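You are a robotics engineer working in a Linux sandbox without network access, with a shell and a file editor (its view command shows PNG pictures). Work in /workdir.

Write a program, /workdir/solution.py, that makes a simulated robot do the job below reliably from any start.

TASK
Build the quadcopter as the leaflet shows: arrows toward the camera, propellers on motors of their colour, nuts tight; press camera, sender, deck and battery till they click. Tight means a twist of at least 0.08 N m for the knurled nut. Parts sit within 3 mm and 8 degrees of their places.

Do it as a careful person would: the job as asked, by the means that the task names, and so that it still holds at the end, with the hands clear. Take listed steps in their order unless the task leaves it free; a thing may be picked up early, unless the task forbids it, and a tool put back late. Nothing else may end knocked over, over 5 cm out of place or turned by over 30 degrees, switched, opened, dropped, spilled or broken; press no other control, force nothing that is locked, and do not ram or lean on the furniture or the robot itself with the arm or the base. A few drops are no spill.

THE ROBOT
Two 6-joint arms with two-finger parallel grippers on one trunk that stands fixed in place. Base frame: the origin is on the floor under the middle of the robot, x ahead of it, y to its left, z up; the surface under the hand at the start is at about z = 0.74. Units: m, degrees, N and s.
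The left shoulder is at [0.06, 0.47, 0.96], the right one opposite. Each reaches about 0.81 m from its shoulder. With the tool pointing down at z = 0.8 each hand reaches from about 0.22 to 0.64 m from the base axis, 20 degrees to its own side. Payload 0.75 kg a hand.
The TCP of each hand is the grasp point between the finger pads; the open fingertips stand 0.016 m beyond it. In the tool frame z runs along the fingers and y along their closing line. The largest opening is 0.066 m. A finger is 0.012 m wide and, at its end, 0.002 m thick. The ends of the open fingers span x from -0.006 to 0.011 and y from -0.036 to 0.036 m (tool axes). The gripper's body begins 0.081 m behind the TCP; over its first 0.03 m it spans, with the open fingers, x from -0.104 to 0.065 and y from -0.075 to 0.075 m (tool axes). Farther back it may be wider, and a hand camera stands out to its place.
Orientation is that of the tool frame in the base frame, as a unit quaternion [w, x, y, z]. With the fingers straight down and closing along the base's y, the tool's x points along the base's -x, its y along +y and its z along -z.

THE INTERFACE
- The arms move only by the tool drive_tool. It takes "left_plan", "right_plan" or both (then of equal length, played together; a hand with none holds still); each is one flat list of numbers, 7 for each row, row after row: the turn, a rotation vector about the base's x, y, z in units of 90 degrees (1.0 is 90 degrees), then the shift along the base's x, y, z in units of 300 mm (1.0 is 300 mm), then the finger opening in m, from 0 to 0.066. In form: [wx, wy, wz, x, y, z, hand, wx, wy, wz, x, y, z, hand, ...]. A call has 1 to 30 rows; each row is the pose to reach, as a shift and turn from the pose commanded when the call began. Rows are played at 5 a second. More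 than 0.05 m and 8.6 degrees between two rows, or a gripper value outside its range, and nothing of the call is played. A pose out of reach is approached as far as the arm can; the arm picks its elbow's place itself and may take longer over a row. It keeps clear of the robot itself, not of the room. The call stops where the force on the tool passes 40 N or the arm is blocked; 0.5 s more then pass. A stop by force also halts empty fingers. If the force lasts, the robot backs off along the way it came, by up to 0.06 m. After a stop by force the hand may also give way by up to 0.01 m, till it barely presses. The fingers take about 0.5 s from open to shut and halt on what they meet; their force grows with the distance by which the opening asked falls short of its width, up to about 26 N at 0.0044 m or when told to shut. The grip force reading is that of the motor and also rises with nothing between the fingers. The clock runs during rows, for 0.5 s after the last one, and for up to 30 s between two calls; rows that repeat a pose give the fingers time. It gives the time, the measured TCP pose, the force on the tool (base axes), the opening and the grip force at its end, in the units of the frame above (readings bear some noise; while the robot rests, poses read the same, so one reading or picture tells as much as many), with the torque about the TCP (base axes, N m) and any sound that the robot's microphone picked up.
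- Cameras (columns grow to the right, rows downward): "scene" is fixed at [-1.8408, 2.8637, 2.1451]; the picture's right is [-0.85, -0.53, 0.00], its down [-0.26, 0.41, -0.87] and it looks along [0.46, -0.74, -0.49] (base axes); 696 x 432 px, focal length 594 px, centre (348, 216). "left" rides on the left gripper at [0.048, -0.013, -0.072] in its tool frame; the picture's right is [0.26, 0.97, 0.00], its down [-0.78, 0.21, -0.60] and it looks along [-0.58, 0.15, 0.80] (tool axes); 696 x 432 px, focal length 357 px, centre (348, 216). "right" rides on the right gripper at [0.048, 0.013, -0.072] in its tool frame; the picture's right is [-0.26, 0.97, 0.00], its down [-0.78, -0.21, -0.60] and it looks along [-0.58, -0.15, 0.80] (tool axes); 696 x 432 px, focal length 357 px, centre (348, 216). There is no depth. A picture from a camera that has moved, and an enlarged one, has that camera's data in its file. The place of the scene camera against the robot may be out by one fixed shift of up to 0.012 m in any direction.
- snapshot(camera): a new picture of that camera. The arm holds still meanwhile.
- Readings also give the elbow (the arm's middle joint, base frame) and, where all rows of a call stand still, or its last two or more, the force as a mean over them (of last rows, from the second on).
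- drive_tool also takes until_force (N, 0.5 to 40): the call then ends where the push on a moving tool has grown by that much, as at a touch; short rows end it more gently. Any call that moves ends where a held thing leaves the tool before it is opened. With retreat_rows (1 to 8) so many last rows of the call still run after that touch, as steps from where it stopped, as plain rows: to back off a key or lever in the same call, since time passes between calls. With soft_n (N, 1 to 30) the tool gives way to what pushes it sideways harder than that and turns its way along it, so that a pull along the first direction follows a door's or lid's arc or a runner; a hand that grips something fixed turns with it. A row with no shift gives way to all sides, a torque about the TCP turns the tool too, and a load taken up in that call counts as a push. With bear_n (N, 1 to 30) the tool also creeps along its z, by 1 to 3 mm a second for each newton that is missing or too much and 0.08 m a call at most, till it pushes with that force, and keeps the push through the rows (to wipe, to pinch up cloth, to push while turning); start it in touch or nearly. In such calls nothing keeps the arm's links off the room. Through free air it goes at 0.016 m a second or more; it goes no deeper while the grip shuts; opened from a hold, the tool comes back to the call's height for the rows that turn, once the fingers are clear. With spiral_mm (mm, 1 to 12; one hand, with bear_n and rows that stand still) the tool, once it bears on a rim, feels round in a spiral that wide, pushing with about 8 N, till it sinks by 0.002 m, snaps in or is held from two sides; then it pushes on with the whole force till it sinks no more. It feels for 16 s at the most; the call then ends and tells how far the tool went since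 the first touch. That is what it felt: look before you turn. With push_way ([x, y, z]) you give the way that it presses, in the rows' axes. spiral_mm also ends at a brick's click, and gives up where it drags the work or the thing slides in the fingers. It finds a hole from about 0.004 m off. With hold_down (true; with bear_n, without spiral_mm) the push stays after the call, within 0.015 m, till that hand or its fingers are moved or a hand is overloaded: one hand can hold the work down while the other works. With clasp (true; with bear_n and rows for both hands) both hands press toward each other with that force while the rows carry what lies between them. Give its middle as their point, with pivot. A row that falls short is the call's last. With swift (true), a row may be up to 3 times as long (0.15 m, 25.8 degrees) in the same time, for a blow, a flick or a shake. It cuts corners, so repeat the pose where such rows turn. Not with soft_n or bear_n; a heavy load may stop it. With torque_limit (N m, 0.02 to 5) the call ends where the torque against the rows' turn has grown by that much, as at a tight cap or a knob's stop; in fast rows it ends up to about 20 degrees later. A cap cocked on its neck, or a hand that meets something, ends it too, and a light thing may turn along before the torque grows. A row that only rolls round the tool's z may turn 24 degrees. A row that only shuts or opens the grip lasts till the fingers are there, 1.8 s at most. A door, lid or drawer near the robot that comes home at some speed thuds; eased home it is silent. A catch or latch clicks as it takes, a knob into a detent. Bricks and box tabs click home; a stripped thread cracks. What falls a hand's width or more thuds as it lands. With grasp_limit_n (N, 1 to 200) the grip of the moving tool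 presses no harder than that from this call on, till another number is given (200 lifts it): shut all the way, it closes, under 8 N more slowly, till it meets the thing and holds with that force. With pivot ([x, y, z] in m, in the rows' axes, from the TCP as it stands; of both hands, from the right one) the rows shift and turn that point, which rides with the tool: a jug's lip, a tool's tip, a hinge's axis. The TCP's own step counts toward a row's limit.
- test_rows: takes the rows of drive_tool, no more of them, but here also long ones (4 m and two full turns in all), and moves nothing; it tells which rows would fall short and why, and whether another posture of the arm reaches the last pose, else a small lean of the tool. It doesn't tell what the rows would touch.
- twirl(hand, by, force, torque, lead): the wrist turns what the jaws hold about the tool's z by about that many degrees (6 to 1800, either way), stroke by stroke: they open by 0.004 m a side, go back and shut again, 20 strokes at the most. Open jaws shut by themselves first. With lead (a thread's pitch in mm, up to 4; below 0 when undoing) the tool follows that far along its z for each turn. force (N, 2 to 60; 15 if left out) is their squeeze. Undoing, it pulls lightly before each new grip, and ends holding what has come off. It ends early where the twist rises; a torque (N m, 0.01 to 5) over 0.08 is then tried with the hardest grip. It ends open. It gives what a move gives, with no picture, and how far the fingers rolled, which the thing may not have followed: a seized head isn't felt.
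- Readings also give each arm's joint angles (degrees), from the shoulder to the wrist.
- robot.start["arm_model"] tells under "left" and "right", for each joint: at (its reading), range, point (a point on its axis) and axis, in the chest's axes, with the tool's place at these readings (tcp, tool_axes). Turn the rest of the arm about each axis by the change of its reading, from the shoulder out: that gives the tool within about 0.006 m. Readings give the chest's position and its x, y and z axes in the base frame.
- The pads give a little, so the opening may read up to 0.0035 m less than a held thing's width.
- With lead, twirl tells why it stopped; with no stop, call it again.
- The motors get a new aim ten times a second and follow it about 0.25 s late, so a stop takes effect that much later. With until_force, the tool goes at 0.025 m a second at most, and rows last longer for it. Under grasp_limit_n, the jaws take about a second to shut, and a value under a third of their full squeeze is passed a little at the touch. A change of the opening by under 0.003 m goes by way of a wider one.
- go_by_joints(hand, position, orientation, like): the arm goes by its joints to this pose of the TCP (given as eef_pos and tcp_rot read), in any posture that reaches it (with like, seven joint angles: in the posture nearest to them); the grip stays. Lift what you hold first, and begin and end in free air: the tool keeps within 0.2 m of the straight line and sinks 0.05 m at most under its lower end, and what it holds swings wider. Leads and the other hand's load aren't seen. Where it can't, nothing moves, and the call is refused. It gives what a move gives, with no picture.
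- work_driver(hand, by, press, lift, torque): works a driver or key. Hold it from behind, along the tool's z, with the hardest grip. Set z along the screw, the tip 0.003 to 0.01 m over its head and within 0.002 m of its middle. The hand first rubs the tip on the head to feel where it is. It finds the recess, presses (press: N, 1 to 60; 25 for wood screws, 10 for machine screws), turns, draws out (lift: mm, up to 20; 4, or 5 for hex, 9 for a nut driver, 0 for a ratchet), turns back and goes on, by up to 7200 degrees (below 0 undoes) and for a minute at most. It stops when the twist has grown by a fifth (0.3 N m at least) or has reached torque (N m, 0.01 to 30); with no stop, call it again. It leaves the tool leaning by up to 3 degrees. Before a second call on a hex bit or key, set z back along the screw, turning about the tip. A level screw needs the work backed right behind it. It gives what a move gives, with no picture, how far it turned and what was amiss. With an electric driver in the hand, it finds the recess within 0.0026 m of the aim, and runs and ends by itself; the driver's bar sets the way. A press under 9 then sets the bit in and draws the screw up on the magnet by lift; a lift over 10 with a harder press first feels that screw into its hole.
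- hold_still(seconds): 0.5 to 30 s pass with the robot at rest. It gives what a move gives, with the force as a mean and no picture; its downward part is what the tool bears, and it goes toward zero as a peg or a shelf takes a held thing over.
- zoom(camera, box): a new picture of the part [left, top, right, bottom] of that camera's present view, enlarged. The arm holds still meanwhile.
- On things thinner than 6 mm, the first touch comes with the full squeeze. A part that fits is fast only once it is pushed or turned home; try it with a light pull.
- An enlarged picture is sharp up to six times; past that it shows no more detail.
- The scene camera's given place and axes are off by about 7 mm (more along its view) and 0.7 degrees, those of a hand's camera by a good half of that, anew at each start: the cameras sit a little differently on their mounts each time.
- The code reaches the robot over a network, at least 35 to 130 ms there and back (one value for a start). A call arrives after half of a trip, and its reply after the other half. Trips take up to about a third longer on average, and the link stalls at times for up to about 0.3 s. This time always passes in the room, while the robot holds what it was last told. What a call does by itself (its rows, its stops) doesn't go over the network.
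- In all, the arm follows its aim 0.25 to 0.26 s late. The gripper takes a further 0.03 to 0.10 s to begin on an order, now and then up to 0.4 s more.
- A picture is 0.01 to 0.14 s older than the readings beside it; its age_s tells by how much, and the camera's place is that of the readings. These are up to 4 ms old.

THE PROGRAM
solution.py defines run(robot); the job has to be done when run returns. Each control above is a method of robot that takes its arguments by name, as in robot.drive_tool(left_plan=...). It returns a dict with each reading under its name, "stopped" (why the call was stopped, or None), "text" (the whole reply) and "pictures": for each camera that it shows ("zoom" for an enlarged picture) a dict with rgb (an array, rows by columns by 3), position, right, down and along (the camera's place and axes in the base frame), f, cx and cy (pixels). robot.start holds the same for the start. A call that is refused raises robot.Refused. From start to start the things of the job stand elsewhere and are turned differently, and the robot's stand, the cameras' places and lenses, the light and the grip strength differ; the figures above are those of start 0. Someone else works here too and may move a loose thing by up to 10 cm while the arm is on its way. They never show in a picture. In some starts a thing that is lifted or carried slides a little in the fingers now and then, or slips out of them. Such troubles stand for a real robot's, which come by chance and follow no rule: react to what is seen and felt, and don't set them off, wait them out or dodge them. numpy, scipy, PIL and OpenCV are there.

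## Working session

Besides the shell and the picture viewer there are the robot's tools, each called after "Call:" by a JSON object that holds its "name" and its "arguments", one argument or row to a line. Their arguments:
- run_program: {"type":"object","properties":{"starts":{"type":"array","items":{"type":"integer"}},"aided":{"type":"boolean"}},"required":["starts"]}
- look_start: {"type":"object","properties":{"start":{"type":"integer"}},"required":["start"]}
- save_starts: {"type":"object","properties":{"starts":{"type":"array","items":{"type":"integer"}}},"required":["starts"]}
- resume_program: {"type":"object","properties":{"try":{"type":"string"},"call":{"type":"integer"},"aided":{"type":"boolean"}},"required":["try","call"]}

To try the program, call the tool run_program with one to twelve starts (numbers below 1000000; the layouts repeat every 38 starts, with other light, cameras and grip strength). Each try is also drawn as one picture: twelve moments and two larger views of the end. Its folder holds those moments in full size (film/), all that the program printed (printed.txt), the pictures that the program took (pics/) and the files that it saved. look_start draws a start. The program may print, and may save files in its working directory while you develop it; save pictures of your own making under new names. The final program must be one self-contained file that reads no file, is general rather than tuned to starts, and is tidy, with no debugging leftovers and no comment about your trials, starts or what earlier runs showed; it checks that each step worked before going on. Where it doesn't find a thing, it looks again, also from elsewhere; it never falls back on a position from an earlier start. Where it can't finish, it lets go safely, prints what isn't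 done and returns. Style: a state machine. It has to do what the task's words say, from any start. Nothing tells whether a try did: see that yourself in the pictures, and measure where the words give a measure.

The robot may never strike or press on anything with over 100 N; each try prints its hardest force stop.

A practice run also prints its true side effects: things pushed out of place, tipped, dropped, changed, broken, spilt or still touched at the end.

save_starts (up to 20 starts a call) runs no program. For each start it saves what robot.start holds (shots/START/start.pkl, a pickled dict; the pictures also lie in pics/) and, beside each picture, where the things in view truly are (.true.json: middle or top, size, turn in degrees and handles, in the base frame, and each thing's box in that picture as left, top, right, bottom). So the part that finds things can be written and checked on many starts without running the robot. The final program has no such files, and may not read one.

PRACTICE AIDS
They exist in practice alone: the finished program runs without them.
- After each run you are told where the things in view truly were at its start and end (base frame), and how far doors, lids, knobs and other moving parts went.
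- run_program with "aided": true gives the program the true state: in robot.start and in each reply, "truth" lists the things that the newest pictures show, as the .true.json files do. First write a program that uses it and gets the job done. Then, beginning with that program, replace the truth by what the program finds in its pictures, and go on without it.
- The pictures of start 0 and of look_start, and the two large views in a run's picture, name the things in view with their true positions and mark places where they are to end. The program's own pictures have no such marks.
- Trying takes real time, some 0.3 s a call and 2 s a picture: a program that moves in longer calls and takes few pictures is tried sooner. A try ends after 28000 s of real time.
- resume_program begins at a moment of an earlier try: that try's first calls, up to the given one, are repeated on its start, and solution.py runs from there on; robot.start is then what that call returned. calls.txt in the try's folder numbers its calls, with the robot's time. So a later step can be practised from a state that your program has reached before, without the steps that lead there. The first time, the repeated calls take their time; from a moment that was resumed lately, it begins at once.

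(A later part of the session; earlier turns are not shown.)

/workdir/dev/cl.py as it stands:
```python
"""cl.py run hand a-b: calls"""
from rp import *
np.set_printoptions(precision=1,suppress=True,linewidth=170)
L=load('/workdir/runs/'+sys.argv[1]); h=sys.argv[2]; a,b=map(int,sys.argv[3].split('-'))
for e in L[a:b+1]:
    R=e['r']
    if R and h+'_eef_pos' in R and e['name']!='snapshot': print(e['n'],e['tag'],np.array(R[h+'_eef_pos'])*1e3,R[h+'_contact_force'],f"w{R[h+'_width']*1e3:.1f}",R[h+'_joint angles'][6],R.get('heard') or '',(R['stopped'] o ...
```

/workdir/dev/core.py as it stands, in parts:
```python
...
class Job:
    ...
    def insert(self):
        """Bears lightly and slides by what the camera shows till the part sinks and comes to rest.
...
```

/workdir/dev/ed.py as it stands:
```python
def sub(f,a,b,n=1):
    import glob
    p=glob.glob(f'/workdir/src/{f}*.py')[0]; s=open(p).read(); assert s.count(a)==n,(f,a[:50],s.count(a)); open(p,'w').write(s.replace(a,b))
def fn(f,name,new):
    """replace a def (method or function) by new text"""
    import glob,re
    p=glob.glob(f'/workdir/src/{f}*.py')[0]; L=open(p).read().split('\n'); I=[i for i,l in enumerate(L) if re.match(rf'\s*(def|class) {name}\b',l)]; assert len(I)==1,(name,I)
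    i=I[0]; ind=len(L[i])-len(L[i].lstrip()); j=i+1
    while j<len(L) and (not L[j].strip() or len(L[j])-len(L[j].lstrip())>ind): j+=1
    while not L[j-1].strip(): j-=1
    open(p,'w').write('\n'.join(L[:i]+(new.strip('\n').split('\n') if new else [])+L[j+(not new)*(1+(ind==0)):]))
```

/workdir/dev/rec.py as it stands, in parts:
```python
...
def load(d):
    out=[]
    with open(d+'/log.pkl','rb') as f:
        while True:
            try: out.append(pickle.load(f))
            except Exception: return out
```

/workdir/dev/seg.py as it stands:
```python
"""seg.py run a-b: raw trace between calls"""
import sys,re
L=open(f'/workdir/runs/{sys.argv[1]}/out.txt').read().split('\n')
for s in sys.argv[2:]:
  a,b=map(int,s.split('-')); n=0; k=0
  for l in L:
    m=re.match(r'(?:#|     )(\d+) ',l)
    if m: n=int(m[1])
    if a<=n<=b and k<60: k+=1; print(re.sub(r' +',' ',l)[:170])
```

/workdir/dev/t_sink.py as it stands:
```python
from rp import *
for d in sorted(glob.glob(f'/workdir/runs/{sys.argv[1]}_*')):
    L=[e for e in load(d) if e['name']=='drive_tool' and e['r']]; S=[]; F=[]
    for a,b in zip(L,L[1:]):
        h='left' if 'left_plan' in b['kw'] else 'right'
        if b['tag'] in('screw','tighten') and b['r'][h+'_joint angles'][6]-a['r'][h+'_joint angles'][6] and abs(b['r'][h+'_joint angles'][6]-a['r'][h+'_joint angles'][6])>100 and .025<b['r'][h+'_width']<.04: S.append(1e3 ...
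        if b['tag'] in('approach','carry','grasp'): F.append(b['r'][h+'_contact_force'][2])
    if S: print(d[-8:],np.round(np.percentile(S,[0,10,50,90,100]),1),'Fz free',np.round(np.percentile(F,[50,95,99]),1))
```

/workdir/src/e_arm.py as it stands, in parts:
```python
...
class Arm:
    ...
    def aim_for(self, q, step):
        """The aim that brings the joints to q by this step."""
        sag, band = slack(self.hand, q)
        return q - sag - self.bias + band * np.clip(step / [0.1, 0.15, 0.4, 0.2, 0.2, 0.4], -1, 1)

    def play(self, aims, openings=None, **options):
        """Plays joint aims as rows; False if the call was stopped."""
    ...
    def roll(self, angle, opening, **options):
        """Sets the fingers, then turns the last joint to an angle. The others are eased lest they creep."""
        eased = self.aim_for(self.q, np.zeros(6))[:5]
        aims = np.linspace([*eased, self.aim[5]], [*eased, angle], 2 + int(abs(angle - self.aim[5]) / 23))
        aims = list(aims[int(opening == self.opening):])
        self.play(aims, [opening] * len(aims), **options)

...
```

```bash
cd /workdir/dev; for s in 116 124 121; do echo == $s; awk '/ screw /||/ tighten /||/NOTE twist/||/^TIGHTEN/' ../runs/027_start$s/out.txt | cut -c1-600 | head -24; done
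```

```text
== 116
#639 screw 1651s
#653 tighten 1689s
TIGHTEN: the nut does not get tight
#726 screw 1846s
#745 tighten 1909s
TIGHTEN: the nut does not get tight
#815 screw 2064s
#819 tighten 2072s
   NOTE twist -1 -4 -0 3 1 -0 -2 -1 -1 -2 -3 -3 -3 2 -1 0 -1 2 -2 -2 -4 2 1 2 -2 -1 -6 0 4 1 -2 -1 -3 -1 -1 2 -1 1 -2 -1 -1 3 7 -0 0 -2 -3 -2 -5 -6 -2 -2 4 4 5 4 -1 3 2 7 2 7 3 7 3 7 9 10 8 9 8 9 6 -2 4 5 5 4 5 -3 5 0 9 -4 6 2 -0 10 5 8 7 -0 4 5 5 -1 5 9 7 7 5 9 9 7 1 5 6 12 12 30 
#855 screw 2168s
#878 tighten 2268s
TIGHTEN: the nut does not get tight
#949 screw 2438s
#961 tighten 2480s
   NOTE twist -1(w15.5) 4(w15.5) 2(w15.5) -1(w15.5) -1(w15.5) 6(w15.5) 4(w15.5) 3(w15.5) 2(w15.5) 3(w15.5) 6(w15.5) 3(w15.5) 7(w15.5) -4(w15.5) 3(w15.5) 0(w15.5) 0(w15.5) 6(w15.5) 2(w15.5) -2(w15.5) -0(w15.5) 3(w15.5) 5(w15.5) 8(w15.5) 10(w15.5) 4(w15.5) 1 -0 1 1 3 2 0 0 -4 1 2 -1 5 -0 2 6 4 2 5 3 3 1 5 3 2 3 8(w15.5) 9(w15.5) 15(w15.5) 16(w15.5) 29(w15.5) 
#1000 screw 2565s
#1032 tighten 2702s
   NOTE twist 5 7 -1 -1 -2 4 -0 -0 4 4 5 15 18 
#1092 screw 2815s
#1112 tighten 2915s
TIGHTEN: the nut does not get tight
#1183 screw 3125s
#1193 tighten 3184s
   NOTE twist -4 -1 1 2 7 5 3 2 0 0 5 1 3 0 -0 -0 1 4 5 1 -0 6 1 3 5 2 2 -0 -0 7 5 5 1 3 4 4 3 4 7 3 1 4 1 1 -1 2 -3 2 6 4 5 0 5(w15.5) 3(w15.5) 2(w15.5) 5(w15.5) 3(w15.5) 1(w15.5) 6(w15.5) 9(w15.5) 11(w15.5) 13(w15.5) 26(w15.8) 
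== 124
#655 screw 1443s
#665 tighten 1483s
TIGHTEN: the nut does not get tight
#733 screw 1609s
#749 tighten 1646s
TIGHTEN: the nut does not get tight
#819 screw 1800s
#832 tighten 1833s
   NOTE twist 2 4 6 6 6 6 7 9 -5 2 2 8 0 6 3 2 2 3 4 6 3 4 5 1 2 -0 8 -1 4 1 2 -2 -1 1 1 2 -3 -2 0 4 1 2 2 1 1 -1 1 -1 -0 -4 1 -2 6 -5 -0 7 3 2 -2 4 -0 2 0 -1 -1 -0 -0 5 1 2 -2 0 -1 0 6 6 4 -2 3 3 2 1 0 3 1 4 -3 5 6 2 4 -2 -3 -0 -0 5 -1 2 4 3 5 1 0 -0 1(w15.7) 6(w15.7) 5(w15.7) 2(w15.7) 11(w15.7) 12(w15.7) 13(w15.7) 19(w15.7) 17(w15.7) 
#896 screw 2013s
#910 tighten 2066s
TIGHTEN: the nut does not get tight
#982 screw 2245s
#997 tighten 2318s
   NOTE twist 1(w15.7) -2(w15.7) -1(w15.7) -2(w15.7) 2(w15.7) 5(w15.7) 0(w15.7) 4(w15.7) -1(w15.7) 7(w15.7) 2(w15.7) 3(w15.7) 4(w15.7) -0(w15.7) -2(w15.7) 2(w15.7) -0(w15.7) 2(w15.7) 1(w15.7) 5(w15.7) 5(w15.7) 5(w15.7) 4(w15.4) 6(w15.4) 9(w15.4) 4(w15.4) 2(w15.4) -2(w15.4) 1(w15.4) 1(w15.4) 8(w15.4) 2(w15.4) 4(w15.4) 8(w15.4) 7(w15.4) 5(w15.4) 7(w15.4) 2(w15.4) 3(w15.4) 1(w15.4) 7(w15.4) 5(w15.4) 6(w15.4) 8(w15.4) 4(w15.4) 5(w15.4) 5(w15.4) 9(w15.4) 3(w15.4) 2(w15.4) 4(w15.4) 7 1(w15.7) 2(w15.7) 2(w15.7) -1(w15.7) -1(w15.7) 2(w15.7) 6(w15.7) -0(w15.7) -1(w15.7) 3(w15.7) 3(w15.7) 5(w15.4) 9 11 
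#1073 screw 2483s
#1076 tighten 2491s
   NOTE twist 10(w15.7) 1 25 28 
#1087 screw 2512s
#1095 tighten 2530s
TIGHTEN: the nut does not get tight
#1165 screw 2669s
#1194 tighten 2766s
   NOTE twist 2(w15.7) 6(w15.7) 6(w15.7) -2(w15.7) 8(w15.7) -1(w15.7) 0(w15.7) 7(w15.7) 5(w15.7) 5(w15.7) 6(w15.7) 4(w15.7) 4(w15.7) 4(w15.7) 5(w15.7) -1(w15.7) -5(w15.7) 4(w15.7) 2(w15.7) 4(w15.7) 4(w15.7) 5(w15.7) 3(w15.7) 2(w15.7) -3(w15.7) 4(w15.7) 1(w15.7) 4(w15.7) -1(w15.7) -1(w15.7) 2(w15.7) 4(w15.7) 6(w15.7) 6(w15.7) 8(w15.7) 0(w15.7) 7(w15.7) 6(w15.7) 5(w15.7) -1(w15.7) -2(w15.7) -0(w15.7) -1(w15.7) 2(w15.7) -0(w15.7) 5(w15.7) 9(w15.7) 5(w15.7) 7(w15.7) 4(w15.7) -2(w15.7) 7(w15.7) 4 4 13 11 14 16 29 
== 121
#641 screw 1545s
#676 tighten 1688s
   NOTE twist 3 -5 2 6 2 0 2 6 4 -0 1 6 1 6 12 14 16 
#732 screw 1793s
#743 tighten 1831s
TIGHTEN: the nut does not get tight
#812 screw 1975s
#829 tighten 2071s
   NOTE twist -2(w15.8) -3(w15.8) -1(w15.8) 7(w15.8) -1(w15.8) 3(w15.8) -3(w15.8) 7(w15.8) -2(w15.8) 1(w15.8) 7(w15.8) 3(w15.8) 5(w15.8) -6(w15.8) 6(w15.8) 1(w15.8) 5(w15.8) 3(w15.8) -0(w15.8) 1(w15.8) 5(w15.8) 5(w15.8) 2(w15.8) 3(w15.8) 3(w15.8) 5(w15.8) -1(w15.8) 2(w15.8) 3(w15.8) 2(w15.8) 3(w15.8) 2(w15.8) 3(w15.8) 4(w15.8) 4(w15.8) 3(w15.8) 6(w15.8) 0(w15.8) 4(w15.8) 6(w15.8) 5(w15.8) 6(w15.8) 1(w15.8) -0(w15.8) 1(w15.8) 4(w15.8) 2(w15.8) 3(w15.8) 4(w15.8) -0(w15.8) 9(w15.8) 6(w15.8) 9(w15.8) 6(w15.8) -0(w15.8) 4(w15.8) 14(w15.8) 19(w15.8) 
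#867 screw 2163s
#883 tighten 2243s
TIGHTEN: the nut does not get tight
#953 screw 2423s
#969 tighten 2464s
TIGHTEN: the nut does not get tight
#1042 screw 2614s
#1049 tighten 2627s
   NOTE twist 7 2 1 7 2 4 5 -1 -2 2 -1 -2 0 -1 2 1 3 -1 -0 2 2 3 -2 2 0 -2 1 5 -2 -0 0 1 -1 0 2 -2 5 3 1 -2 -4 3 1 -1 1 -1 2 -1 1 4 0 4 4 3 4 4 -2 4 6 3 2 3 -0 4 3 -1 -1 1 0 8 4 3 7 7 3 4 10 6 1 -0 4 1 1 6 4 6 2 4 5 4 4 2 3 5 3 7 -0 1 3 3 5 4 2 1 3(w15.5) 4(w15.5) -0(w15.5) 2(w15.5) 1 5 12 15 15 28 
#1097 screw 2727s
#1104 tighten 2752s
TIGHTEN: the nut does not get tight
#1174 screw 2932s
#1195 tighten 3041s
   NOTE twist 3(w15.5) 7(w15.5) 4(w15.5) 6(w15.5) 5(w15.5) 5(w15.5) 2(w15.5) 4(w15.5) 7(w15.5) 7(w15.5) 1(w15.5) 2(w15.5) 6(w15.5) 6(w15.5) 6(w15.5) 7(w15.5) 2(w15.5) 7(w15.5) 4(w15.5) 6(w15.5) 5(w15.5) 5(w15.5) 3(w15.5) 4(w15.5) 4(w15.5) 1(w15.5) 6(w15.5) 5(w15.5) 6(w15.5) 6(w15.5) 1(w15.5) 5(w15.5) 7(w15.5) 3(w15.5) 8(w15.5) 6(w15.5) 5(w15.5) 7(w15.5) 4(w15.5) 8(w15.5) -2(w15.5) 6(w15.5) 6(w15.5) -2(w15.5) 7(w15.5) 6(w15.5) 4(w15.5) 6(w15.5) 8(w15.5) 4(w15.5) 5(w15.5) 8(w15.5) 5(w15.8) 4(w15.8) 5(w15.8) 8(w15.8) 9(w15.8) 14(w15.8) 14(w15.8) 19(w15.8) 
```

```bash
cd /workdir/dev; grep -B3 -A0 "^#639 " ../runs/027_start116/out.txt | head; python cl.py 027_start116 left 639-656 | head -30;  python cl.py 027_start116 right 639-656 | head -30
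```

```text
     638 frame q0.50 s232 [-0.1 -0.1 -0.  -0.1  0.1 -0.1]
   blades 0.0 0.7 -0.2 0.4
     638 nut q0.80 s85 [ 0.2 -0.3  0.2  0.   0.4 -0.8]
#639 choose 1651s
#639 screw 1651s
639 screw [ 301.3  465.4 1021.3] [0.1, 0.1, -0.5] w65.7 -1.8  
641 screw [ 301.3  465.4 1021.3] [0.2, -0.7, 0.1] w65.7 -1.8  
642 screw [ 301.3  465.4 1021.3] [0.4, 0.1, -0.3] w65.7 -1.8  
644 screw [ 301.3  465.4 1021.3] [0.4, -0.3, 0.5] w65.7 -1.8  
645 screw [ 301.3  465.4 1021.3] [0.8, 0.6, -0.4] w65.7 -1.8  
646 screw [ 301.3  465.4 1021.3] [0.5, 0.6, -0.7] w65.7 -1.8  
647 screw [ 301.3  465.4 1021.3] [0.4, 0.2, 1.2] w65.7 -1.8  
648 screw [ 301.3  465.4 1021.3] [-0.7, 0.0, 0.0] w65.7 -1.8  
650 screw [ 301.3  465.4 1021.3] [0.1, -0.5, -0.7] w65.7 -1.8  
651 screw [ 301.3  465.4 1021.3] [-0.4, 0.7, 0.7] w65.7 -1.8  
652 screw [ 301.3  465.4 1021.3] [0.1, -0.4, 0.1] w65.7 -1.8  stopped in row 7 (right hand): the torque grew by 
653 tighten [ 301.3  465.4 1021.3] [0.5, -0.3, 0.5] w65.7 -1.8  
655 tighten [ 301.3  465.4 1021.3] [-0.2, 0.4, 0.1] w65.7 -1.8  
656 tighten [ 301.3  465.4 1021.3] [0.1, 0.6, -0.5] w65.7 -1.8  
639 screw [ 295.6 -143.8  829.2] [3.0, 3.7, -1.0] w66.0 -165.8  
641 screw [ 297.2 -143.2  805.3] [0.4, 0.2, 1.5] w30.0 -166.0  
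642 screw [ 297.1 -143.1  805.3] [-0.8, -0.6, -0.7] w30.0 -166.1  
644 screw [ 296.2 -142.9  805.5] [-0.1, -0.3, 1.6] w30.0 -166.2  
645 screw [ 296.8 -143.8  804.4] [-0.1, 0.8, 0.9] w30.0 -166.0  
646 screw [ 296.1 -143.2  804.6] [1.2, 2.4, -1.3] w30.0 -166.3  
647 screw [ 296.  -142.4  804.6] [0.5, 0.7, 0.0] w14.9 165.7  
648 screw [ 296.8 -141.3  804.5] [2.1, 3.5, -0.7] w29.7 -165.9  
650 screw [ 296.5 -143.3  804.4] [2.5, 1.4, 0.1] w29.7 -165.8  
651 screw [ 295.6 -143.5  803.9] [1.1, 1.3, 0.4] w29.7 -166.0  
652 screw [ 295.9 -143.2  803.7] [-0.3, -0.3, 1.7] w15.5 -80.5  stopped in row 7 (right hand): the torque grew by 
653 tighten [ 296.5 -143.3  803.8] [1.0, 0.6, -0.2] w30.4 -166.1  
655 tighten [ 293.5 -144.8  802.8] [-2.3, -3.1, -0.1] w30.4 -166.2  
656 tighten [ 293.4 -142.6  803. ] [1.4, 2.0, -1.6] w30.4 -165.6  
```

```bash
cd /workdir/dev; cat > t_stop.py <<'EOF'
from rp import *
for run in sys.argv[1:]:
  for d in sorted(glob.glob(f'/workdir/runs/{run}_*')):
    L=[e for e in load(d) if e['name']=='drive_tool' and e['r'] and 'torque_limit' in e['kw']]
    print(d[-8:],len(L),sum(bool(e['r']['stopped']) for e in L))
L=load('/workdir/runs/027_start116'); e=L[652]; print(e['r']['stopped']); print(np.round(np.array(e['kw']['right_plan']).reshape(-1,7)*[90,90,90,300,300,300,1000],2)[:6])
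L=load('/workdir/runs/026_start55'); e=[e for e in L if 'torque_limit' in e['kw']][1]; print(np.round(np.array(e['kw'].get('right_plan') or e['kw']['left_plan']).reshape(-1,7)*[90,90,90,300,300,300,1000],2)[:6])
EOF
python t_stop.py 026 027 | head -50
```

```text
start105 28 0
_start55 28 0
_start56 28 0
_start58 28 0
_start59 28 0
_start62 28 0
_start64 28 0
_start66 28 0
_start68 28 0
_start72 28 0
_start73 28 0
_start79 28 0
start116 25 5
start118 0 0
start119 26 2
start120 28 0
start121 25 5
start124 26 5
start128 25 6
start130 0 0
start136 28 0
start141 26 3
start145 27 2
start146 28 0
stopped in row 7 (right hand): the torque grew by the amount asked; the commanded pose is now the measured one
[[   0.49   -0.44    0.05    1.49    1.9     3.11    0.  ]
 [  -0.47    0.72  -22.04    1.49    1.9     3.11    0.  ]
 [  -1.43    1.88  -44.12    1.49    1.9     3.11    0.  ]
 [  -2.41    3.06  -66.2     1.49    1.9     3.11    0.  ]
 [  -3.4     4.25  -88.28    1.49    1.9     3.11    0.  ]
 [  -4.41    5.45 -110.36    1.49    1.9     3.11    0.  ]]
[[   0.      0.      0.      0.      0.      0.      0.  ]
 [   0.65    0.25  -22.12    0.      0.      0.      0.  ]
 [   1.31    0.5   -44.24    0.      0.      0.      0.  ]
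 [   1.96    0.74  -66.37    0.      0.      0.      0.  ]
 [   2.61    0.99  -88.49    0.      0.      0.      0.  ]
 [   3.27    1.24 -110.61    0.      0.      0.      0.  ]]
```

```bash
cd /workdir/dev; python t_sink.py 026 | head -30; python sm.py 027_start118 -v 2>/dev/null | head -5; cat sm.py | head -30
```

```text
start105 [-0.8 -0.3  0.2  1.1  1.5] Fz free [0.7 2.5 3.7]
_start55 [-2.4 -1.3  0.   1.4  2.2] Fz free [1.  2.4 3. ]
_start56 [-3.6 -1.4 -0.1  0.9  1. ] Fz free [1.2 3.7 6.7]
_start58 [-3.9 -2.1  0.   0.7  3.3] Fz free [0.6 2.4 3.3]
_start59 [-3.1 -2.   0.5  1.2  4.1] Fz free [0.9 2.7 4.4]
_start62 [-4.7 -2.9  0.2  2.7  3.6] Fz free [1.1 3.  4.8]
_start64 [-7.8 -2.8 -0.2  1.1  2.4] Fz free [0.9 2.5 4.8]
_start66 [-2.2 -0.6  0.   0.5  3.1] Fz free [1.  2.6 3.5]
_start68 [-2.3 -1.2 -0.2  1.   1.5] Fz free [0.9 2.6 4.3]
_start72 [-2.9 -1.8  0.3  1.2  2.1] Fz free [0.6 2.2 2.8]
_start73 [-3.8 -2.5  0.   1.7  1.9] Fz free [ 1.   5.5 14.9]
_start79 [-2.2 -0.9  0.   0.5  1.6] Fz free [1.2 3.6 5.9]
== 027_start118 588 calls 1398s moves 34
 #0 begin    
 #63 frame r spot t10/10 g13/13    
 #82 power board l seat t15/15 g13/13 n9 [ 0.3 -0.4 0. -0.2 0.5 -1.4]  
 #117 spacer l seat t15/15 g13/13 n6 [-0.9 0.2 -0.1 0.1 -0.3 -0.1]  
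"""sm.py run_dir... [-v]: one line per move; without -v only the unusual ones"""
import sys,re,glob
v='-v' in sys.argv
for a in [x for x in sys.argv[1:] if x[0]!='-']:
  for d in sorted(glob.glob('/workdir/runs/'+a+('' if 'start' in a else '_*'))):
    L=open(d+'/out.txt').read().split('\n'); out=[]; cur=None; last=None
    def new(t,n):
        global cur
        cur=dict(t=t,n=n,ins=0,notes=[],last='',snap=''); out.append(cur)
    new('begin',0); n=0; t=0
    for l in L:
        m=re.match(r'#(\d+) (\w+) (\d+)s',l)
        if m:
            n=int(m[1]); t=m[3]; last=m[2]
            if m[2] in('screw','check','finish'): new(m[2],n)
            elif m[2] in('search','drag','push') or m[2]=='survey' and n>10: cur['notes'].append(f'{m[2]}#{n}')
        elif l.startswith('MOVE'):
            m=re.match(r'MOVE (.*) (left|right) cost (\S+) tilt (\S+) (\S+) gaps (\S+) (\S+) .* (\w+)$',l)
            new(f'{m[1]} {m[2][0]} {m[8]} t{m[4]}/{m[5]} g{float(m[6]):.0f}/{float(m[7]):.0f}',n)
        elif 'MISFIT' in l: cur['ins']+=1; cur['last']=re.sub(r'\s+',' ',re.search(r'\[.*?\]',l)[0])
        elif l.startswith('   sounds'): cur['snap']=l.split('F')[0][9:].strip()
        elif l.startswith('   NOTE'): cur['last']+=l[7:]
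        elif l.startswith('   ') and 'File' not in l or not l: pass
        else: cur['notes'].append(re.sub(r'the |where it was','',l[:80])+f'#{n}')
    print('==',d[14:],f'{n} calls {t}s moves {len(out)}')
    key=lambda c:(c['t'][:8],re.sub(r'[#\d.]+','',str(c['notes']))); prev=[]
    for c in out:
        prev.append(key(c))
        if c['notes'] and prev.count(key(c))>2: continue
        if v or c['notes'] or c['ins']>13: print(f" #{c['n']} {c['t']}",f"n{c['ins']}" if c['ins'] else '',c['last'],c['snap'],' | '.join(c['notes']))
```

```bash
cd /workdir/dev; cat > /tmp/e1.py <<'EOF'
import sys; sys.path.insert(0,'/workdir/dev')
from ed import *
fn('e_arm','roll','''    def roll(self, angle, opening, **options):
        """Sets the fingers, then turns the last joint to an angle. The others are eased lest they creep."""
        if opening != self.opening:
            eased = np.r_[self.aim_for(self.q, np.zeros(6))[:5], self.aim[5]]
            self.play([eased, eased], [self.opening, opening])
        aims = np.linspace(self.aim, [*self.aim[:5], angle], 2 + int(abs(angle - self.aim[5]) / 23))
        self.play(list(aims[1:]), **options)
''')
EOF
python /tmp/e1.py; sed -n 108,122p ../src/e_arm.py; python sm.py 027_start118 -v | head -30; python sm.py 027_start130 -v | cut -c1-200| head -40
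```

```text
                break

    def roll(self, angle, opening, **options):
        """Sets the fingers, then turns the last joint to an angle. The others are eased lest they creep."""
        if opening != self.opening:
            eased = np.r_[self.aim_for(self.q, np.zeros(6))[:5], self.aim[5]]
            self.play([eased, eased], [self.opening, opening])
        aims = np.linspace(self.aim, [*self.aim[:5], angle], 2 + int(abs(angle - self.aim[5]) / 23))
        self.play(list(aims[1:]), **options)

    def twist(self):
        """The torque against a rising last joint."""
        return -self.torque @ self.tool[:3, 2]

    def bearing(self, force, point, slide, before=np.zeros(3)):
== 027_start118 588 calls 1398s moves 34
 #0 begin    
 #63 frame r spot t10/10 g13/13    
 #82 power board l seat t15/15 g13/13 n9 [ 0.3 -0.4 0. -0.2 0.5 -1.4]  
 #117 spacer l seat t15/15 g13/13 n6 [-0.9 0.2 -0.1 0.1 -0.3 -0.1]  
 #147 flight board l spot t9/10 g13/13    
 #167 flight board l seat t15/15 g13/13    CARRY: flight board slipped out of fingers#176 | search#178
 #188 flight board r seat t1/0 g13/13    
 #190 camera r seat t0/0 g13/13 n7 [ 0.1 -0.4 -0.1 0.3 0.7 -0.2] snap 
 #220 sender l seat t20/20 g13/13 n4 [-0.2 -0.4 0.2 0.5 -0.2 0.8] snap 
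 #245 standoff r seat t0/0 g13/13 n6 [ 0.9 -0.3 0.2 -0.2 -0.3 0.2]  
 #273 standoff l seat t5/5 g13/13 n8 [ 0.5 -0.6 1.2 0.3 -0. 0.5]  
 #304 standoff l seat t20/20 g13/13 n7 [-0.1 0.5 -0.3 -0.5 0.2 0.3]  
 #334 standoff l spot t5/5 g13/13    
 #355 standoff r seat t0/0 g13/13 n7 [ 0. -0.2 0.3 -0.1 0.1 0.2]  
 #386 deck l seat t5/10 g13/13 n7 [ 0. 0.6 -0.1 0.3 0.2 -0.5] snap 
 #417 blue propeller r seat t0/1 g13/13 n11 [ 0.3 -1.3 -0.1 0.3 0. -0.5]  
 #456 green propeller r seat t0/0 g13/13 n11 [ 0.9 -0.5 -0.1 0.2 0.4 0.4]  
 #493 nut r spot t0/0 g13/13    
 #513 frame r spot t0/0 g13/13    SET_DOWN: something is in way of hand#525
 #528 frame r spot t0/0 g0/13    SET_DOWN: stopped in row 3 (right hand): force on tool passed its limit #529
 #531 frame r spot t1/0 g0/13    SET_DOWN: something is in way of hand#533
 #588 finish    Not done: blue propeller, green propeller, nut, nut, nut, nut, battery#588
== 027_start130 1241 calls 3354s moves 43
 #0 begin    survey#71
 #116 frame r spot t20/20 g13/13    
 #141 power board l seat t20/20 g13/13 n8 [ 0.1 -0. 0.1 -0. 0. -2.1]  
 #174 spacer l seat t14/15 g13/13    APPROACH: spacer is not #174 | search#178
 #186 spacer l seat t20/20 g13/13    APPROACH: spacer is not #186 | search#189
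 #197 spacer l seat t15/15 g13/13 n7 [ 0.7 -1.1 0.2 -0.4 0.3 -0.5]  
 #227 flight board l seat t14/15 g13/13 n5 [ 0.2 -0.1 0. -0.3 0.4 -1.7]  
 #253 camera l seat t0/0 g13/13 n7 [ 0.3 -0. -0. 0.6 0. 0.7] snap 
 #284 sender l spot t40/40 g13/13    
 #286 sender l spot t44/45 g13/13    
 #288 sender l spot t43/45 g13/13    
 #311 sender r seat t15/15 g13/8 n8 [ 0.2 0.6 -0.3 0.5 -0.1 -6.2]  INSERT: sender does not go in#324
 #338 sender r spot t17/17 g0/13    
 #348 sender r seat t10/10 g13/8 n8 [-0.8 0.3 0.2 -0.1 0.8 -5.1]  INSERT: sender does not go in#360
 #393 sender r spot t14/14 g0/13    
 #468 sender r spot t8/10 g0/13    
 #516 sender r spot t18/23 g0/13    
 #583 sender r spot t20/21 g0/13    
 #593 sender r seat t10/10 g13/8 n8 [ 1.6 -1.5 -1.5 0. 0.7 -1.4]  PULL: sender does not click#625
 #629 sender r seat t11/13 g0/8 n4 [ 0.2 0. -0.2 -0.2 0.4 -1. ]  
 #651 standoff l seat t5/5 g13/13 n8 [ 0.3 -0.1 0.3 0.1 -0.1 1. ]  
 #682 standoff l seat t5/5 g13/13 n8 [ 2.4 0.5 -0.1 0.1 0.4 0.5]  
 #714 standoff l spot t0/0 g13/13    
 #735 standoff r seat t5/5 g13/13 n10 [-0.9 0.7 0.1 0.1 -0. -0.2]  
 #770 standoff l spot t0/0 g13/13    
 #790 standoff r seat t15/15 g13/13 n10 [ 0.6 -0.4 0. -0.1 0.5 0.1]  
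 #826 deck l seat t9/10 g13/13 n7 [-0.2 0.4 -0. -0.1 -0.1 0.1] snap 
 #857 nut l spot t5/5 g13/13    
 #881 blue propeller r seat t2/0 g13/13 n14 [-0.7 -0.2 0. 0.1 -0.1 -3.5]  
 #924 frame r spot t5/5 g13/13    GRASP: fingers did not get round frame#926
 #940 frame r spot t5/5 g13/13    GRASP: fingers did not get round frame#942
 #953 blue propeller r seat t22/25 g13/13 n11 [-0. -0.8 -0.4 -0.4 -0.6 -4.2]  
 #991 green propeller r seat t0/1 g13/13 n13 [ 0.6 -1.9 0.1 -0.9 -1.4 -5.8]  
 #1033 frame r spot t5/5 g13/13    
 #1054 green propeller r seat t1/2 g13/13 n12 [ 0.5 -0.9 0. -0.4 -0.4 -5.1]  
 #1092 nut r seat t0/0 g13/13    APPROACH: frame is not #1092 | search#1095 | survey#1103 | survey#1149 | survey#1195 | survey#1241
 #1241 finish    Not done: nut, nut, nut, nut, battery#1241
```

```bash
cd /workdir/dev; python seg.py 027_start118 493-535 | head -70; python cl.py 027_start118 right 513-533 | head -30; cat multi.py | head -20
```

```text
#493 choose 1067s
MOVE nut right cost 1.8 tilt 0 0 gaps 13.0 13.0 from [ 467.1 -251.1 740.2] to [ 376. -266. 740.] spot
#493 approach 1069s
 494 nut q0.82 s87 [ 0. -0.1 -0.7 0.6 -0. 0.1]
#495 grasp 1073s
 496 nut q0.73 s152 [-0. -0.2 -1.8 -0. -0. -0.3]
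 499 nut q0.69 s72 [ 0. -0. -0.8 0.1 0.1 0.1]
 502 nut q0.77 s58 [-0.5 -0.1 -0. 0.1 -0.2 0.4]
#503 carry 1082s
#504 set_down 1084s
 504 nut q0.78 s58 [-0.1 -0.1 -0. -0. -0. -0. ]
#508 release 1090s
#511 inspect 1095s
 512 nut q0.79 s84 [ 0. -0.1 0. 0.6 -0.3 -0. ]
#513 choose 1097s
MOVE frame right cost 5.8 tilt 0 0 gaps 13.0 13.0 from [405.3 -53.5 740.4] to [ 410. -180. 740.] spot
#513 approach 1097s
 514 frame q0.67 s282 [-0.3 -0.3 0.3 -0.2 -1.2 -0.4]
#515 grasp 1101s
 516 frame q0.61 s477 [-0.3 -0.2 -0.1 -0. 0.1 -0.4]
 520 frame q0.66 s211 [-0.2 -0.1 0. -0. 0. -0.6]
 523 frame q0.57 s149 [ 0.5 -0.2 0.1 0. 0.1 0. ]
#524 carry 1122s
#525 set_down 1142s
 525 frame q0.10 s22 [-0.5 1.1 -0.5 1.7 -0.1 -1.1]
 525 frame q0.10 s22 [-0.2 -0.5 -0.4 6.7 -0. -3.9]
SET_DOWN: something is in the way of the hand
#527 recover 1151s
#528 choose 1154s
MOVE frame right cost 5.2 tilt 0 0 gaps 0.0 13.0 from [ 406.6 -179.4 773.9] to [ 410. -180. 740.] spot
#528 carry 1156s
#529 set_down 1161s
 529 frame q0.11 s28 [-0.8 0.5 -0.5 2.2 -0.3 -1.4]
 529 frame q0.20 s40 [ 0.3 9.8 -1.2 0.3 0.8 -12.4]
SET_DOWN: stopped in row 3 (right hand): the force on the tool passed its limit at 40 N (the readings are from after the stop); the commanded pose is now the measured one
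#531 recover 1170s
#531 choose 1170s
MOVE frame right cost 5.1 tilt 1 0 gaps 0.0 13.0 from [ 409.6 -179.7 762. ] to [ 410. -180. 740.] spot
#531 carry 1172s
#533 set_down 1180s
 533 frame q0.11 s24 [-0.1 0.6 -0.2 2. 0.4 -1.2]
 533 frame q0.19 s38 [ 0.1 9. -0.8 0.6 0.7 -11.9]
SET_DOWN: something is in the way of the hand
#535 recover 1187s
513 approach [407.3 -45.9 801.4] [-3.7, -5.0, 1.3] w66.0 -34.5  
515 grasp [408.4 -44.2 773.8] [-3.8, -3.9, 1.4] w62.0 -34.7  
517 grasp [409.5 -43.  759.7] [0.8, 1.6, 2.3] w62.0 -34.7  
518 grasp [408.1 -44.5 759.6] [-2.4, -2.6, -0.1] w62.0 -34.7  
519 grasp [409.3 -43.1 759. ] [1.6, 2.4, -0.7] w62.0 -34.7  
521 grasp [409.  -43.1 759. ] [1.8, 3.4, 1.5] w47.6 -34.6  
522 grasp [407.8 -44.6 775.7] [2.6, 3.0, -6.9] w47.6 -34.6  
524 carry [ 408.3 -171.6  783. ] [-0.2, 1.0, 5.6] w41.2 -133.3  
526 set_down [ 409.2 -171.3  782.1] [-17.5, -11.6, 33.1] w41.2 -133.6  
527 recover [ 407.8 -172.9  793.9] [2.0, 1.9, -6.7] w41.2 -133.4  
528 carry [ 409.7 -173.9  782.6] [-4.4, -4.7, 4.1] w41.2 -135.2  
530 set_down [ 410.5 -173.   782. ] [-2.4, -1.0, 4.8] w40.8 -135.0  stopped in row 3 (right hand): the force on the to
531 carry [ 409.1 -174.4  792.9] [0.3, 1.3, -6.9] w40.8 -135.2  
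532 carry [ 410.6 -173.7  782.4] [-2.4, -2.3, 1.0] w40.8 -135.1  
"""multi.py cols size run:start:n[:name][-] ..."""
from rp import *
R={}; ims=[]; size=int(sys.argv[2])
for a in sys.argv[3:]:
    p=a.strip('-').split(':'); d=f'{int(p[0]):03d}_start{p[1]}'; r=R.get(d) or R.setdefault(d,Run(d)); name=p[3] if len(p)>3 else None
    im=r.show(max(k for k in r.V if k<=int(p[2]) and (not name or r.at(k,name))),name,size,a[-1]!='-'); ims.append(im)
h=max(i.shape[0] for i in ims); sheet([cv2.copyMakeBorder(i,0,h-i.shape[0],0,0,0) for i in ims],int(sys.argv[1]))
```

```bash
cd /workdir; cat src/i_plan.py
```

```text
# ---------------------------------------------------------------------------- planning

REGRASP, FRAME_MOVE, EASY_REACH, SWING = 4.0, 8.0, 572.0, 30.0
FINGER_ROOM = ((13, 3, 0.0), (8, 1, 1.5), (5, 0, 5.0), (3, 0, 9.0))

Move = namedtuple('Move', 'cost thing hand grasp start start_gap goal goal_gap index dragged step',
                  defaults=(False, None))


class Planner:
    """Chooses the next pick and place.

    A leaning tool, tight room, each regrasp and a tool pose that has failed before add cost.
    """

    def __init__(self, room, hands):
        self.room, self.hands, self.failures = room, hands, []

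    @staticmethod
    def finger_room(tools, width, heights):
        """For each tool pose, the cost of the room round it and how far the fingers may open."""
        cost, gap = np.full(len(tools), np.inf), np.zeros(len(tools))
        for extra, margin, price in FINGER_ROOM:
            tips, fingers, body = gripper_points(width + 2 * margin + 2, width + extra)
            for which in np.array_split(np.flatnonzero(np.isinf(cost)), 1 + len(tools) // 500):
                for points, aside, over in ((tips, 0, -1.8), (fingers, 2, margin), (body, 7, margin)):
                    which = which[heights.clearance(apply_all(tools[which], points), margin + aside) > over]
                cost[which], gap[which] = price, extra
        return cost, gap

    def ways(self, symmetries, grasps, poses, heights, care=1.0):
        """Cost, finger gap and best symmetry of each grasp, for each pose of a part and each hand."""
        tools = poses[:, None, None] @ symmetries[:, None] @ np.array([g.T for g in grasps])
        widths = np.broadcast_to([g.width for g in grasps], tools.shape[:3])
        tilt, roll = np.degrees(np.arccos(np.clip([-tools[..., 2, 2], tools[..., 2, 1]], -1, 1)))
        level = (tilt < 63) & (np.abs(roll - 90) < 40)
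        cost, gap = np.full((2, *tilt.shape), np.inf), np.zeros(tilt.shape)
        for own, hand in zip(cost, self.hands):
            q = hand.joints_for(tools[level])
            strain = 0.002 * np.abs(q[:, 5]) + 3 * ramp(q[:, 2], 46, 24) ** 2 + ramp(np.abs(q[:, 5]), 155, 169)
            reached = hand.reaches(tools[level]) & hand.reaches(raised(tools[level], 50))
            own[level] = np.where(reached, strain, np.inf)
        for width in {g.width for g in grasps}:
            which = np.isfinite(cost).any(0) & (widths == width)
            price, gap[which] = self.finger_room(tools[which], width, heights)
            cost[:, which] += price
        cost += care * (tilt / 20) ** 2 + ((roll - 90) / 15) ** 2 + [g.cost / 2 for g in grasps]
        for T in self.failures:
            cost += 6 * (np.linalg.norm((tools - T) * [30, 30, 30, 1], axis=(3, 4)) < 25)
        best = cost.argmin(2)
        gap = gap[np.arange(len(poses))[:, None], best, np.arange(len(grasps))]
        return np.array([cost.min(2), gap, best]).transpose(0, 2, 1, 3)

    def ease(self, kind, poses, heights):
        """The cost of the best grasp on a part, for each of some poses."""
        return self.ways(kind.symmetries, kind.grasps, poses, heights)[0].min((1, 2), initial=np.inf)

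    def spots(self, part, heights, rests=()):
        """Free places to set a part down, upright or as it lies: between the hands and near it."""
        kind, side = part.kind, np.sign(part.T[1, 3])
        grid = np.array([(x, y, 0.0) for x in range(250, 600, 14) for y in range(-448, 449, 14)])
        grid[:, 2] = self.room.floor(grid)
        between = np.max([np.linalg.norm(grid - SHOULDER[hand], axis=1) for hand in HANDS], 0)
        near = np.linalg.norm(grid - [380, 250 * side, TABLE], axis=1)
        rests = rests or [R for R in kind.rests if R[2, 2] > 0.9 or R is kind.rest(part.T)]
        poses = []
        for R in [R for rest in rests for R in kind.turns(rest, 30)]:
            middle = R @ kind.shape.middle * [1, 1, 0] + (kind.shape.corners @ R[2]).min() * UP
            points = kind.shape.points @ R.T - middle
            if 0.1 < R[2, 2] < 0.5:
                points = points - points[:, 2:] * R[:, 2]
            points = grid[:, None] + points
            free = (heights.under(points, 10) <= grid[:, 2:]).all(1)
            free &= on_map(self.room.bare, points - [15, 0, 0]).all(1)
            for distance, count in ((between, 6), (near, 3)):
                left = free.copy()
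                for _ in range(count):
                    if left.any():
                        point = grid[left][distance[left].argmin()]
                        left &= np.linalg.norm(grid - point, axis=1) > 30
                        poses.append(pose(point - middle, R))
        return np.array(poses).reshape(-1, 4, 4)

    def transfer(self, thing, goals, heights, extra=0.0, care=1.0, grasps=()):
        """The first move of the cheapest way to bring a thing to one of the goals, or None."""
        symmetries = thing.kind.symmetries
        holder = [hand for hand in self.hands if hand.load is thing]
        grasps = (grasps or thing.kind.grasps) + [
            Grasp(inv(raised(hand.hold, 2.5)), hand.held_width, 0) for hand in holder]
        start = self.ways(symmetries, grasps, thing.T[None], heights)[:, 0]
        for hand in holder:
            start[0] = np.inf
            start[:, self.hands.index(hand), -1] = 0
        if np.isinf(start[0]).all():
            return None
        ends, extra = self.ways(symmetries, grasps, goals, heights, care), extra + np.zeros(len(goals))
        if (start[0] + ends[0]).min(initial=np.inf) > REGRASP + 1 and thing is not self.room.frame:
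            spots = self.spots(thing, heights)
            stops = self.ways(symmetries, grasps, spots, heights)
            onward = (ends[0] + extra[:, None, None]).min(0, initial=np.inf)
            for _ in range(2):
                rest = (stops[0] + onward).min((1, 2)) + REGRASP
                onward = np.minimum(onward, (stops[0] + rest[:, None, None]).min(0, initial=np.inf))
            goals, ends, extra = np.r_[goals, spots], np.hstack([ends, stops]), np.r_[extra, rest]
        total = start[0] + ends[0] + extra[:, None, None]
        if not np.isfinite(total).any():
            return None
        index, hand, grasp = np.unravel_index(total.argmin(), total.shape)
        (_, start_gap, first), (_, goal_gap, last) = start[:, hand, grasp], ends[:, index, hand, grasp]
        first, last = symmetries[[int(first), int(last)]]
        return Move(total.min(), thing, self.hands[hand], grasps[grasp]._replace(T=last @ grasps[grasp].T),
                    thing.T @ first @ inv(last), start_gap, goals[index], goal_gap, index)

    def mounting(self, steps, without=()):
        """The cheapest move toward one of some steps of the same kind, or None.
        A part in a hand comes first, then one that has been left at a seat."""
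        room, kind = self.room, steps[0].kind
        steps = [step for step in steps if kind is not NUT or any(
            hand.reaches(raised(room.frame.T @ step.seat @ grasp_pose(yaw, 0, 4), 15), 42)
            for hand in self.hands for yaw in (0, 180))]
        goals = np.array([room.frame.T @ step.seat for step in steps]).reshape(-1, 4, 4)
        takes = {part: np.array([Thing(kind.shape, goal).distance(part.middle) < 4.5 for goal in goals])
                 for part in room.loose() if part not in without}
        parts = [part for part in takes if part.kind is kind and steps]
        parts = ([hand.load for hand in self.hands if hand.load in parts]
                 or [part for part in parts if takes[part].any()] or parts)
        moves = [self.transfer(part, goals, room.heights([part, *without]),
                               np.where(sum(takes.values()) > takes[part], np.inf, 0), care=3) for part in parts]
        move = min(filter(None, moves), key=lambda move: move.cost, default=None)
        return move._replace(step=steps[move.index]) if move and move.index < len(steps) else move

    def straightening(self, blade):
        """A move that swings a mounted propeller back toward its place, or None."""
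        room, angle = self.room, np.clip(-yaw_of(blade.seat), -SWING, SWING)
        lane = np.array([blade.T @ pose(R=rz(angle * part)) for part in (0, 0.5, 1)])
        cost, gap, _ = self.ways(np.eye(4)[None], BLADE_HOLDS, lane, room.heights([blade]))
        total = cost.sum(0)
        hand, hold = np.unravel_index(total.argmin(), total.shape)
        move = Move(total.min(), blade, self.hands[hand], BLADE_HOLDS[hold], blade.T,
                    gap[0, hand, hold], lane[2], gap[2, hand, hold], 0, True)
        return move if np.isfinite(move.cost) else None

    def clearing(self, part, keep_free=()):
        """A move that takes a loose part to a free spot where it can be picked up again, or None."""
        others = [thing for thing in self.room.things() if thing is not part]
        later = Heights(self.room.ground, others + list(keep_free))
        spots = self.spots(part, later)
        distance = np.linalg.norm(spots[:, :2, 3] - part.T[:2, 3], axis=1)
        extra = distance / 100 + 9 * (distance < 50) * bool(keep_free)
        return self.transfer(part, spots, self.room.heights([part]),
                             extra + self.ease(part.kind, spots, later).clip(0, 20))

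    def righting(self, part):
        """A move toward turning a part that lies upside down or on its side on to an end, or None."""
        kind, heights, rest = part.kind, self.room.heights([part]), part.kind.rest(part.T)
        if not kind.ends or any(rest[2] @ R[2] > 0.9 for R in (np.eye(3), *kind.ends)):
            return None
        return self.transfer(part, self.spots(part, heights, kind.ends), heights,
                             grasps=kind.turnovers(rest))

    def sparing(self, steps):
        """A move that takes away a loose part that the propellers would shut in, or None."""
        room = self.room
        blades = [Thing(step.kind.shape, room.frame.T @ step.seat) for step in steps
                  if {step.kind, steps[0].kind} <= set(PROPELLERS.values())]
        for part in room.loose():
            if any(norm(blade.middle - part.middle) < 110 + part.shape.radius for blade in blades):
                now = room.heights([part])
                costs = [self.ease(part.kind, part.T[None], h)[0] for h in (now, Heights(now.cells, blades))]
                move = costs[1] > costs[0] + REGRASP and self.clearing(part, blades)
                if move:
                    return move
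        return None

    def unblocking(self, steps):
        """A move that takes away the neighbour that is in the way of the next step, or None."""
        for part in self.room.loose(steps[0].kind):
            for other in self.room.loose():
                gap = min(norm(other.middle - near.middle) - near.shape.radius for near in (part, self.room.frame))
                if other is not part and gap < 60 + other.shape.radius and self.mounting(steps, [other]):
                    move = self.clearing(other, [part])
                    if move:
                        return move
        return None

    def effort(self, places, steps):
        """A rough cost of the coming steps and of the table's near edge, for each place of the frame."""
        edge = self.room.from_edge(apply_all(places, FEET)).min(1)
        total = 4 * ramp(edge, 45, 15) + 12 * (edge < 12)
        for order, step in enumerate(steps):
            costs, reaches = [], []
            for hand in HANDS:
                out = ((places @ step.seat)[:, :3, 3] - SHOULDER[hand]) * [1, 1, 0]
                reaches.append(np.linalg.norm(out, axis=1) - EASY_REACH)
                along = [np.abs((unit(out) * (places[:, :3, :3] @ rz(yaw)[:, 0])).sum(1))
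                         for hold in step.kind.holds
                         for yaw in range(hold[0], hold[0] + 180, step.kind.period or 15)]
                sine = reaches[-1] / (215 * np.max(along, 0) + 1)
                far = [norm((part.middle - SHOULDER[hand])[:2]) > 640
                       for part in self.room.loose(step.kind)] or [0]
                costs.append(2 * (np.degrees(np.arcsin(sine.clip(0, 1))) / 20) ** 2
                             + 5 * np.mean(far) + 0.3 * ramp(reaches[-1], -40, 0))
            unturnable = 12 * (step.kind is NUT) * (np.min(reaches, 0) > 0)
            total += 0.9 ** order * np.minimum(np.min(costs, 0) + unturnable, 14)
        return total

    def frame_places(self):
        """The places where the frame could stand if no loose part were in the way."""
        room, frame = self.room, self.room.frame
        points = room.points_of(frame)
        points = points[np.abs(points[:, :2]).max(1) > 75][::2]
        fixed, places = Heights(room.ground, room.trays), []
        grid = np.array([pose([x, y, TABLE]) for x in range(300, 561, 10) for y in range(-300, 301, 12)])
        for yaw in range(0, 360, 10):
            row = grid @ pose(R=rz(yaw))
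            row = row[on_map(room.bare, apply_all(row, FEET) - [24, 0, 0]).all(1)]
            places.append(row[fixed.clearance(apply_all(row, points), 9) > -1])
        return np.concatenate(places)

    def blocking(self, thing, places):
        """Which loose parts are in the way of a thing, for each of some places."""
        shadow = Heights(0 * self.room.ground, self.room.with_riders(thing))
        back, loose = thing.T @ np.linalg.inv(places), self.room.loose()
        blocked = np.zeros((len(places), len(loose)), bool)
        for column, part in zip(blocked.T, loose):
            if part is not thing:
                column[:] = shadow.under(apply_all(back @ part.T, part.shape.points), 12).max(1) > TABLE
        return blocked

    def making_room(self, move, places):
        """The move itself if these places are free for its thing, else one that clears them."""
        thing = move.thing
        parts = itertools.compress(self.room.loose(), self.blocking(thing, places).any(0))
        ghosts = [Thing(rider.shape, shifted(place @ inv(thing.T) @ rider.T, [7 * i, 7 * j, 0]))
                  for place in places for rider in self.room.with_riders(thing) for i, j in CORNERS]
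        moves = [self.clearing(part, ghosts) for part in parts] + [move]
        return moves[0] if all(moves) else None

    def relocating(self, steps, ready, needed):
        """A move toward a place of the frame that is better, or one that works at all, or None."""
        room, frame, here = self.room, self.room.frame, self.room.frame.T
        places = self.frame_places()
        blocked = self.blocking(frame, places)
        in_hand = any(hand.load is frame for hand in self.hands)
        extra = (self.effort(places, steps) + (1000 if in_hand else 5) * blocked.sum(1)
                 + np.linalg.norm((places - here) @ np.diag([40, 0, 0, 1]), axis=(1, 2)) / 200)
        limit = np.inf if needed else self.effort(here[None], steps)[0] - FRAME_MOVE
        for _ in range(6):
            best = np.argsort(extra)[:400]
            best = best[extra[best] < limit]
            move = self.transfer(frame, places[best], room.heights(room.assembly()), extra[best])
            if not move or move.cost > limit:
                return self.dragging(frame) if len(best) and not move and not in_hand else None
            place = places[best[move.index]]
            in_the_way = list(itertools.compress(room.loose(), blocked[best[move.index]]))
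            room.put(frame, place)
            works = (not ready or any(part.kind is ready[0].kind for part in in_the_way)
                     or self.mounting(ready, in_the_way))
            room.put(frame, here)
            move = works and self.making_room(move, place[None])
            if move:
                return move
            extra[np.linalg.norm((places - place) @ [100, 0, 0, 1], axis=1) < 35] = np.inf
        return None

    def dragging(self, thing):
        """A move that slides a thing that no hand can lift toward the robot, and tips it if it
        stands on edge, or None."""
        room, kind, fixed = self.room, thing.kind, self.room.trays
        heights, plain = room.heights(room.with_riders(thing)), np.eye(4)[None]
        if np.isfinite(self.ease(kind, thing.T[None], heights)[0]):
            return None
        fixed = Heights(room.ground, fixed if thing is room.frame else fixed + room.assembly())
        tip = np.r_[38 * unit(np.cross(thing.T[:3, 2], UP)), 0, 0, 0] * (kind.slant(thing.T) > 40)
        lanes = [np.array([nudged(thing.T, part * (tip + np.r_[0, 0, 0, length * rz(angle)[:, 0]]))
                           for part in (0.3, 0.6, 1)])
                 for angle in range(105, 256, 15) for length in (25, 45, 70)]
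        lanes = [lane for lane in lanes
                 if fixed.clearance(apply_all(lane, room.points_of(thing)), 3).min() > -3 - 3 * tip.any()]
        tugs = kind.tugs(thing.T)
        costs = self.ways(plain, tugs, thing.T[None], heights)[0, 0].min(0)
        tugs, moves = [tugs[i] for i in np.argsort(costs)[:60]], []
        for index, lane in enumerate(lanes):
            cost, gap, _ = self.ways(plain, tugs, np.r_[thing.T[None], lane], heights)
            total = (cost[0] + cost[1:].max(0) + 5 * self.blocking(thing, lane).any(0).sum()
                     + min(self.ease(kind, lane[2:], fixed)[0], 20 - norm(lane[2] - thing.T) / 20))
            hand, tug = np.unravel_index(total.argmin(), total.shape)
            if np.isfinite(total.min()):
                moves.append(Move(total.min(), thing, self.hands[hand], tugs[tug], thing.T,
                                  gap[0, hand, tug], lane[2], gap[3, hand, tug], index, True))
        move = min(moves, key=lambda move: move.cost, default=None)
        return move and self.making_room(move, lanes[move.index])

    def dropping(self, load):
        """A move that frees the hand, or None."""
        return self.relocating([], [], True) if load is self.room.frame else self.clearing(load)

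    def plan(self, steps):
        """The next move for the steps that are still to do, or None."""
        kind = steps[0].kind
        ready = [step for step in steps if step.kind is kind and not step.part]
        for hand in self.hands:
            if hand.load is self.room.frame:
                return self.relocating(steps, [], True)
            if hand.load:
                worth_trying = hand.load.kind is kind and hand.tries < 2
                return worth_trying and self.mounting(ready) or self.clearing(hand.load)

        def for_any_part(way):
            return next(filter(None, map(way, self.room.loose(kind))), None)

        return (self.relocating(steps, ready, False) or self.sparing(steps) or self.mounting(ready)
                or for_any_part(self.righting) or self.unblocking(ready) or for_any_part(self.dragging)
                or self.relocating(steps, ready, True))
```

```bash
cd /workdir/dev; python multi.py 3 600 27:118:514- 27:118:516 27:118:520 27:118:523 27:118:525 27:118:525-
```

```text
(no output)
```

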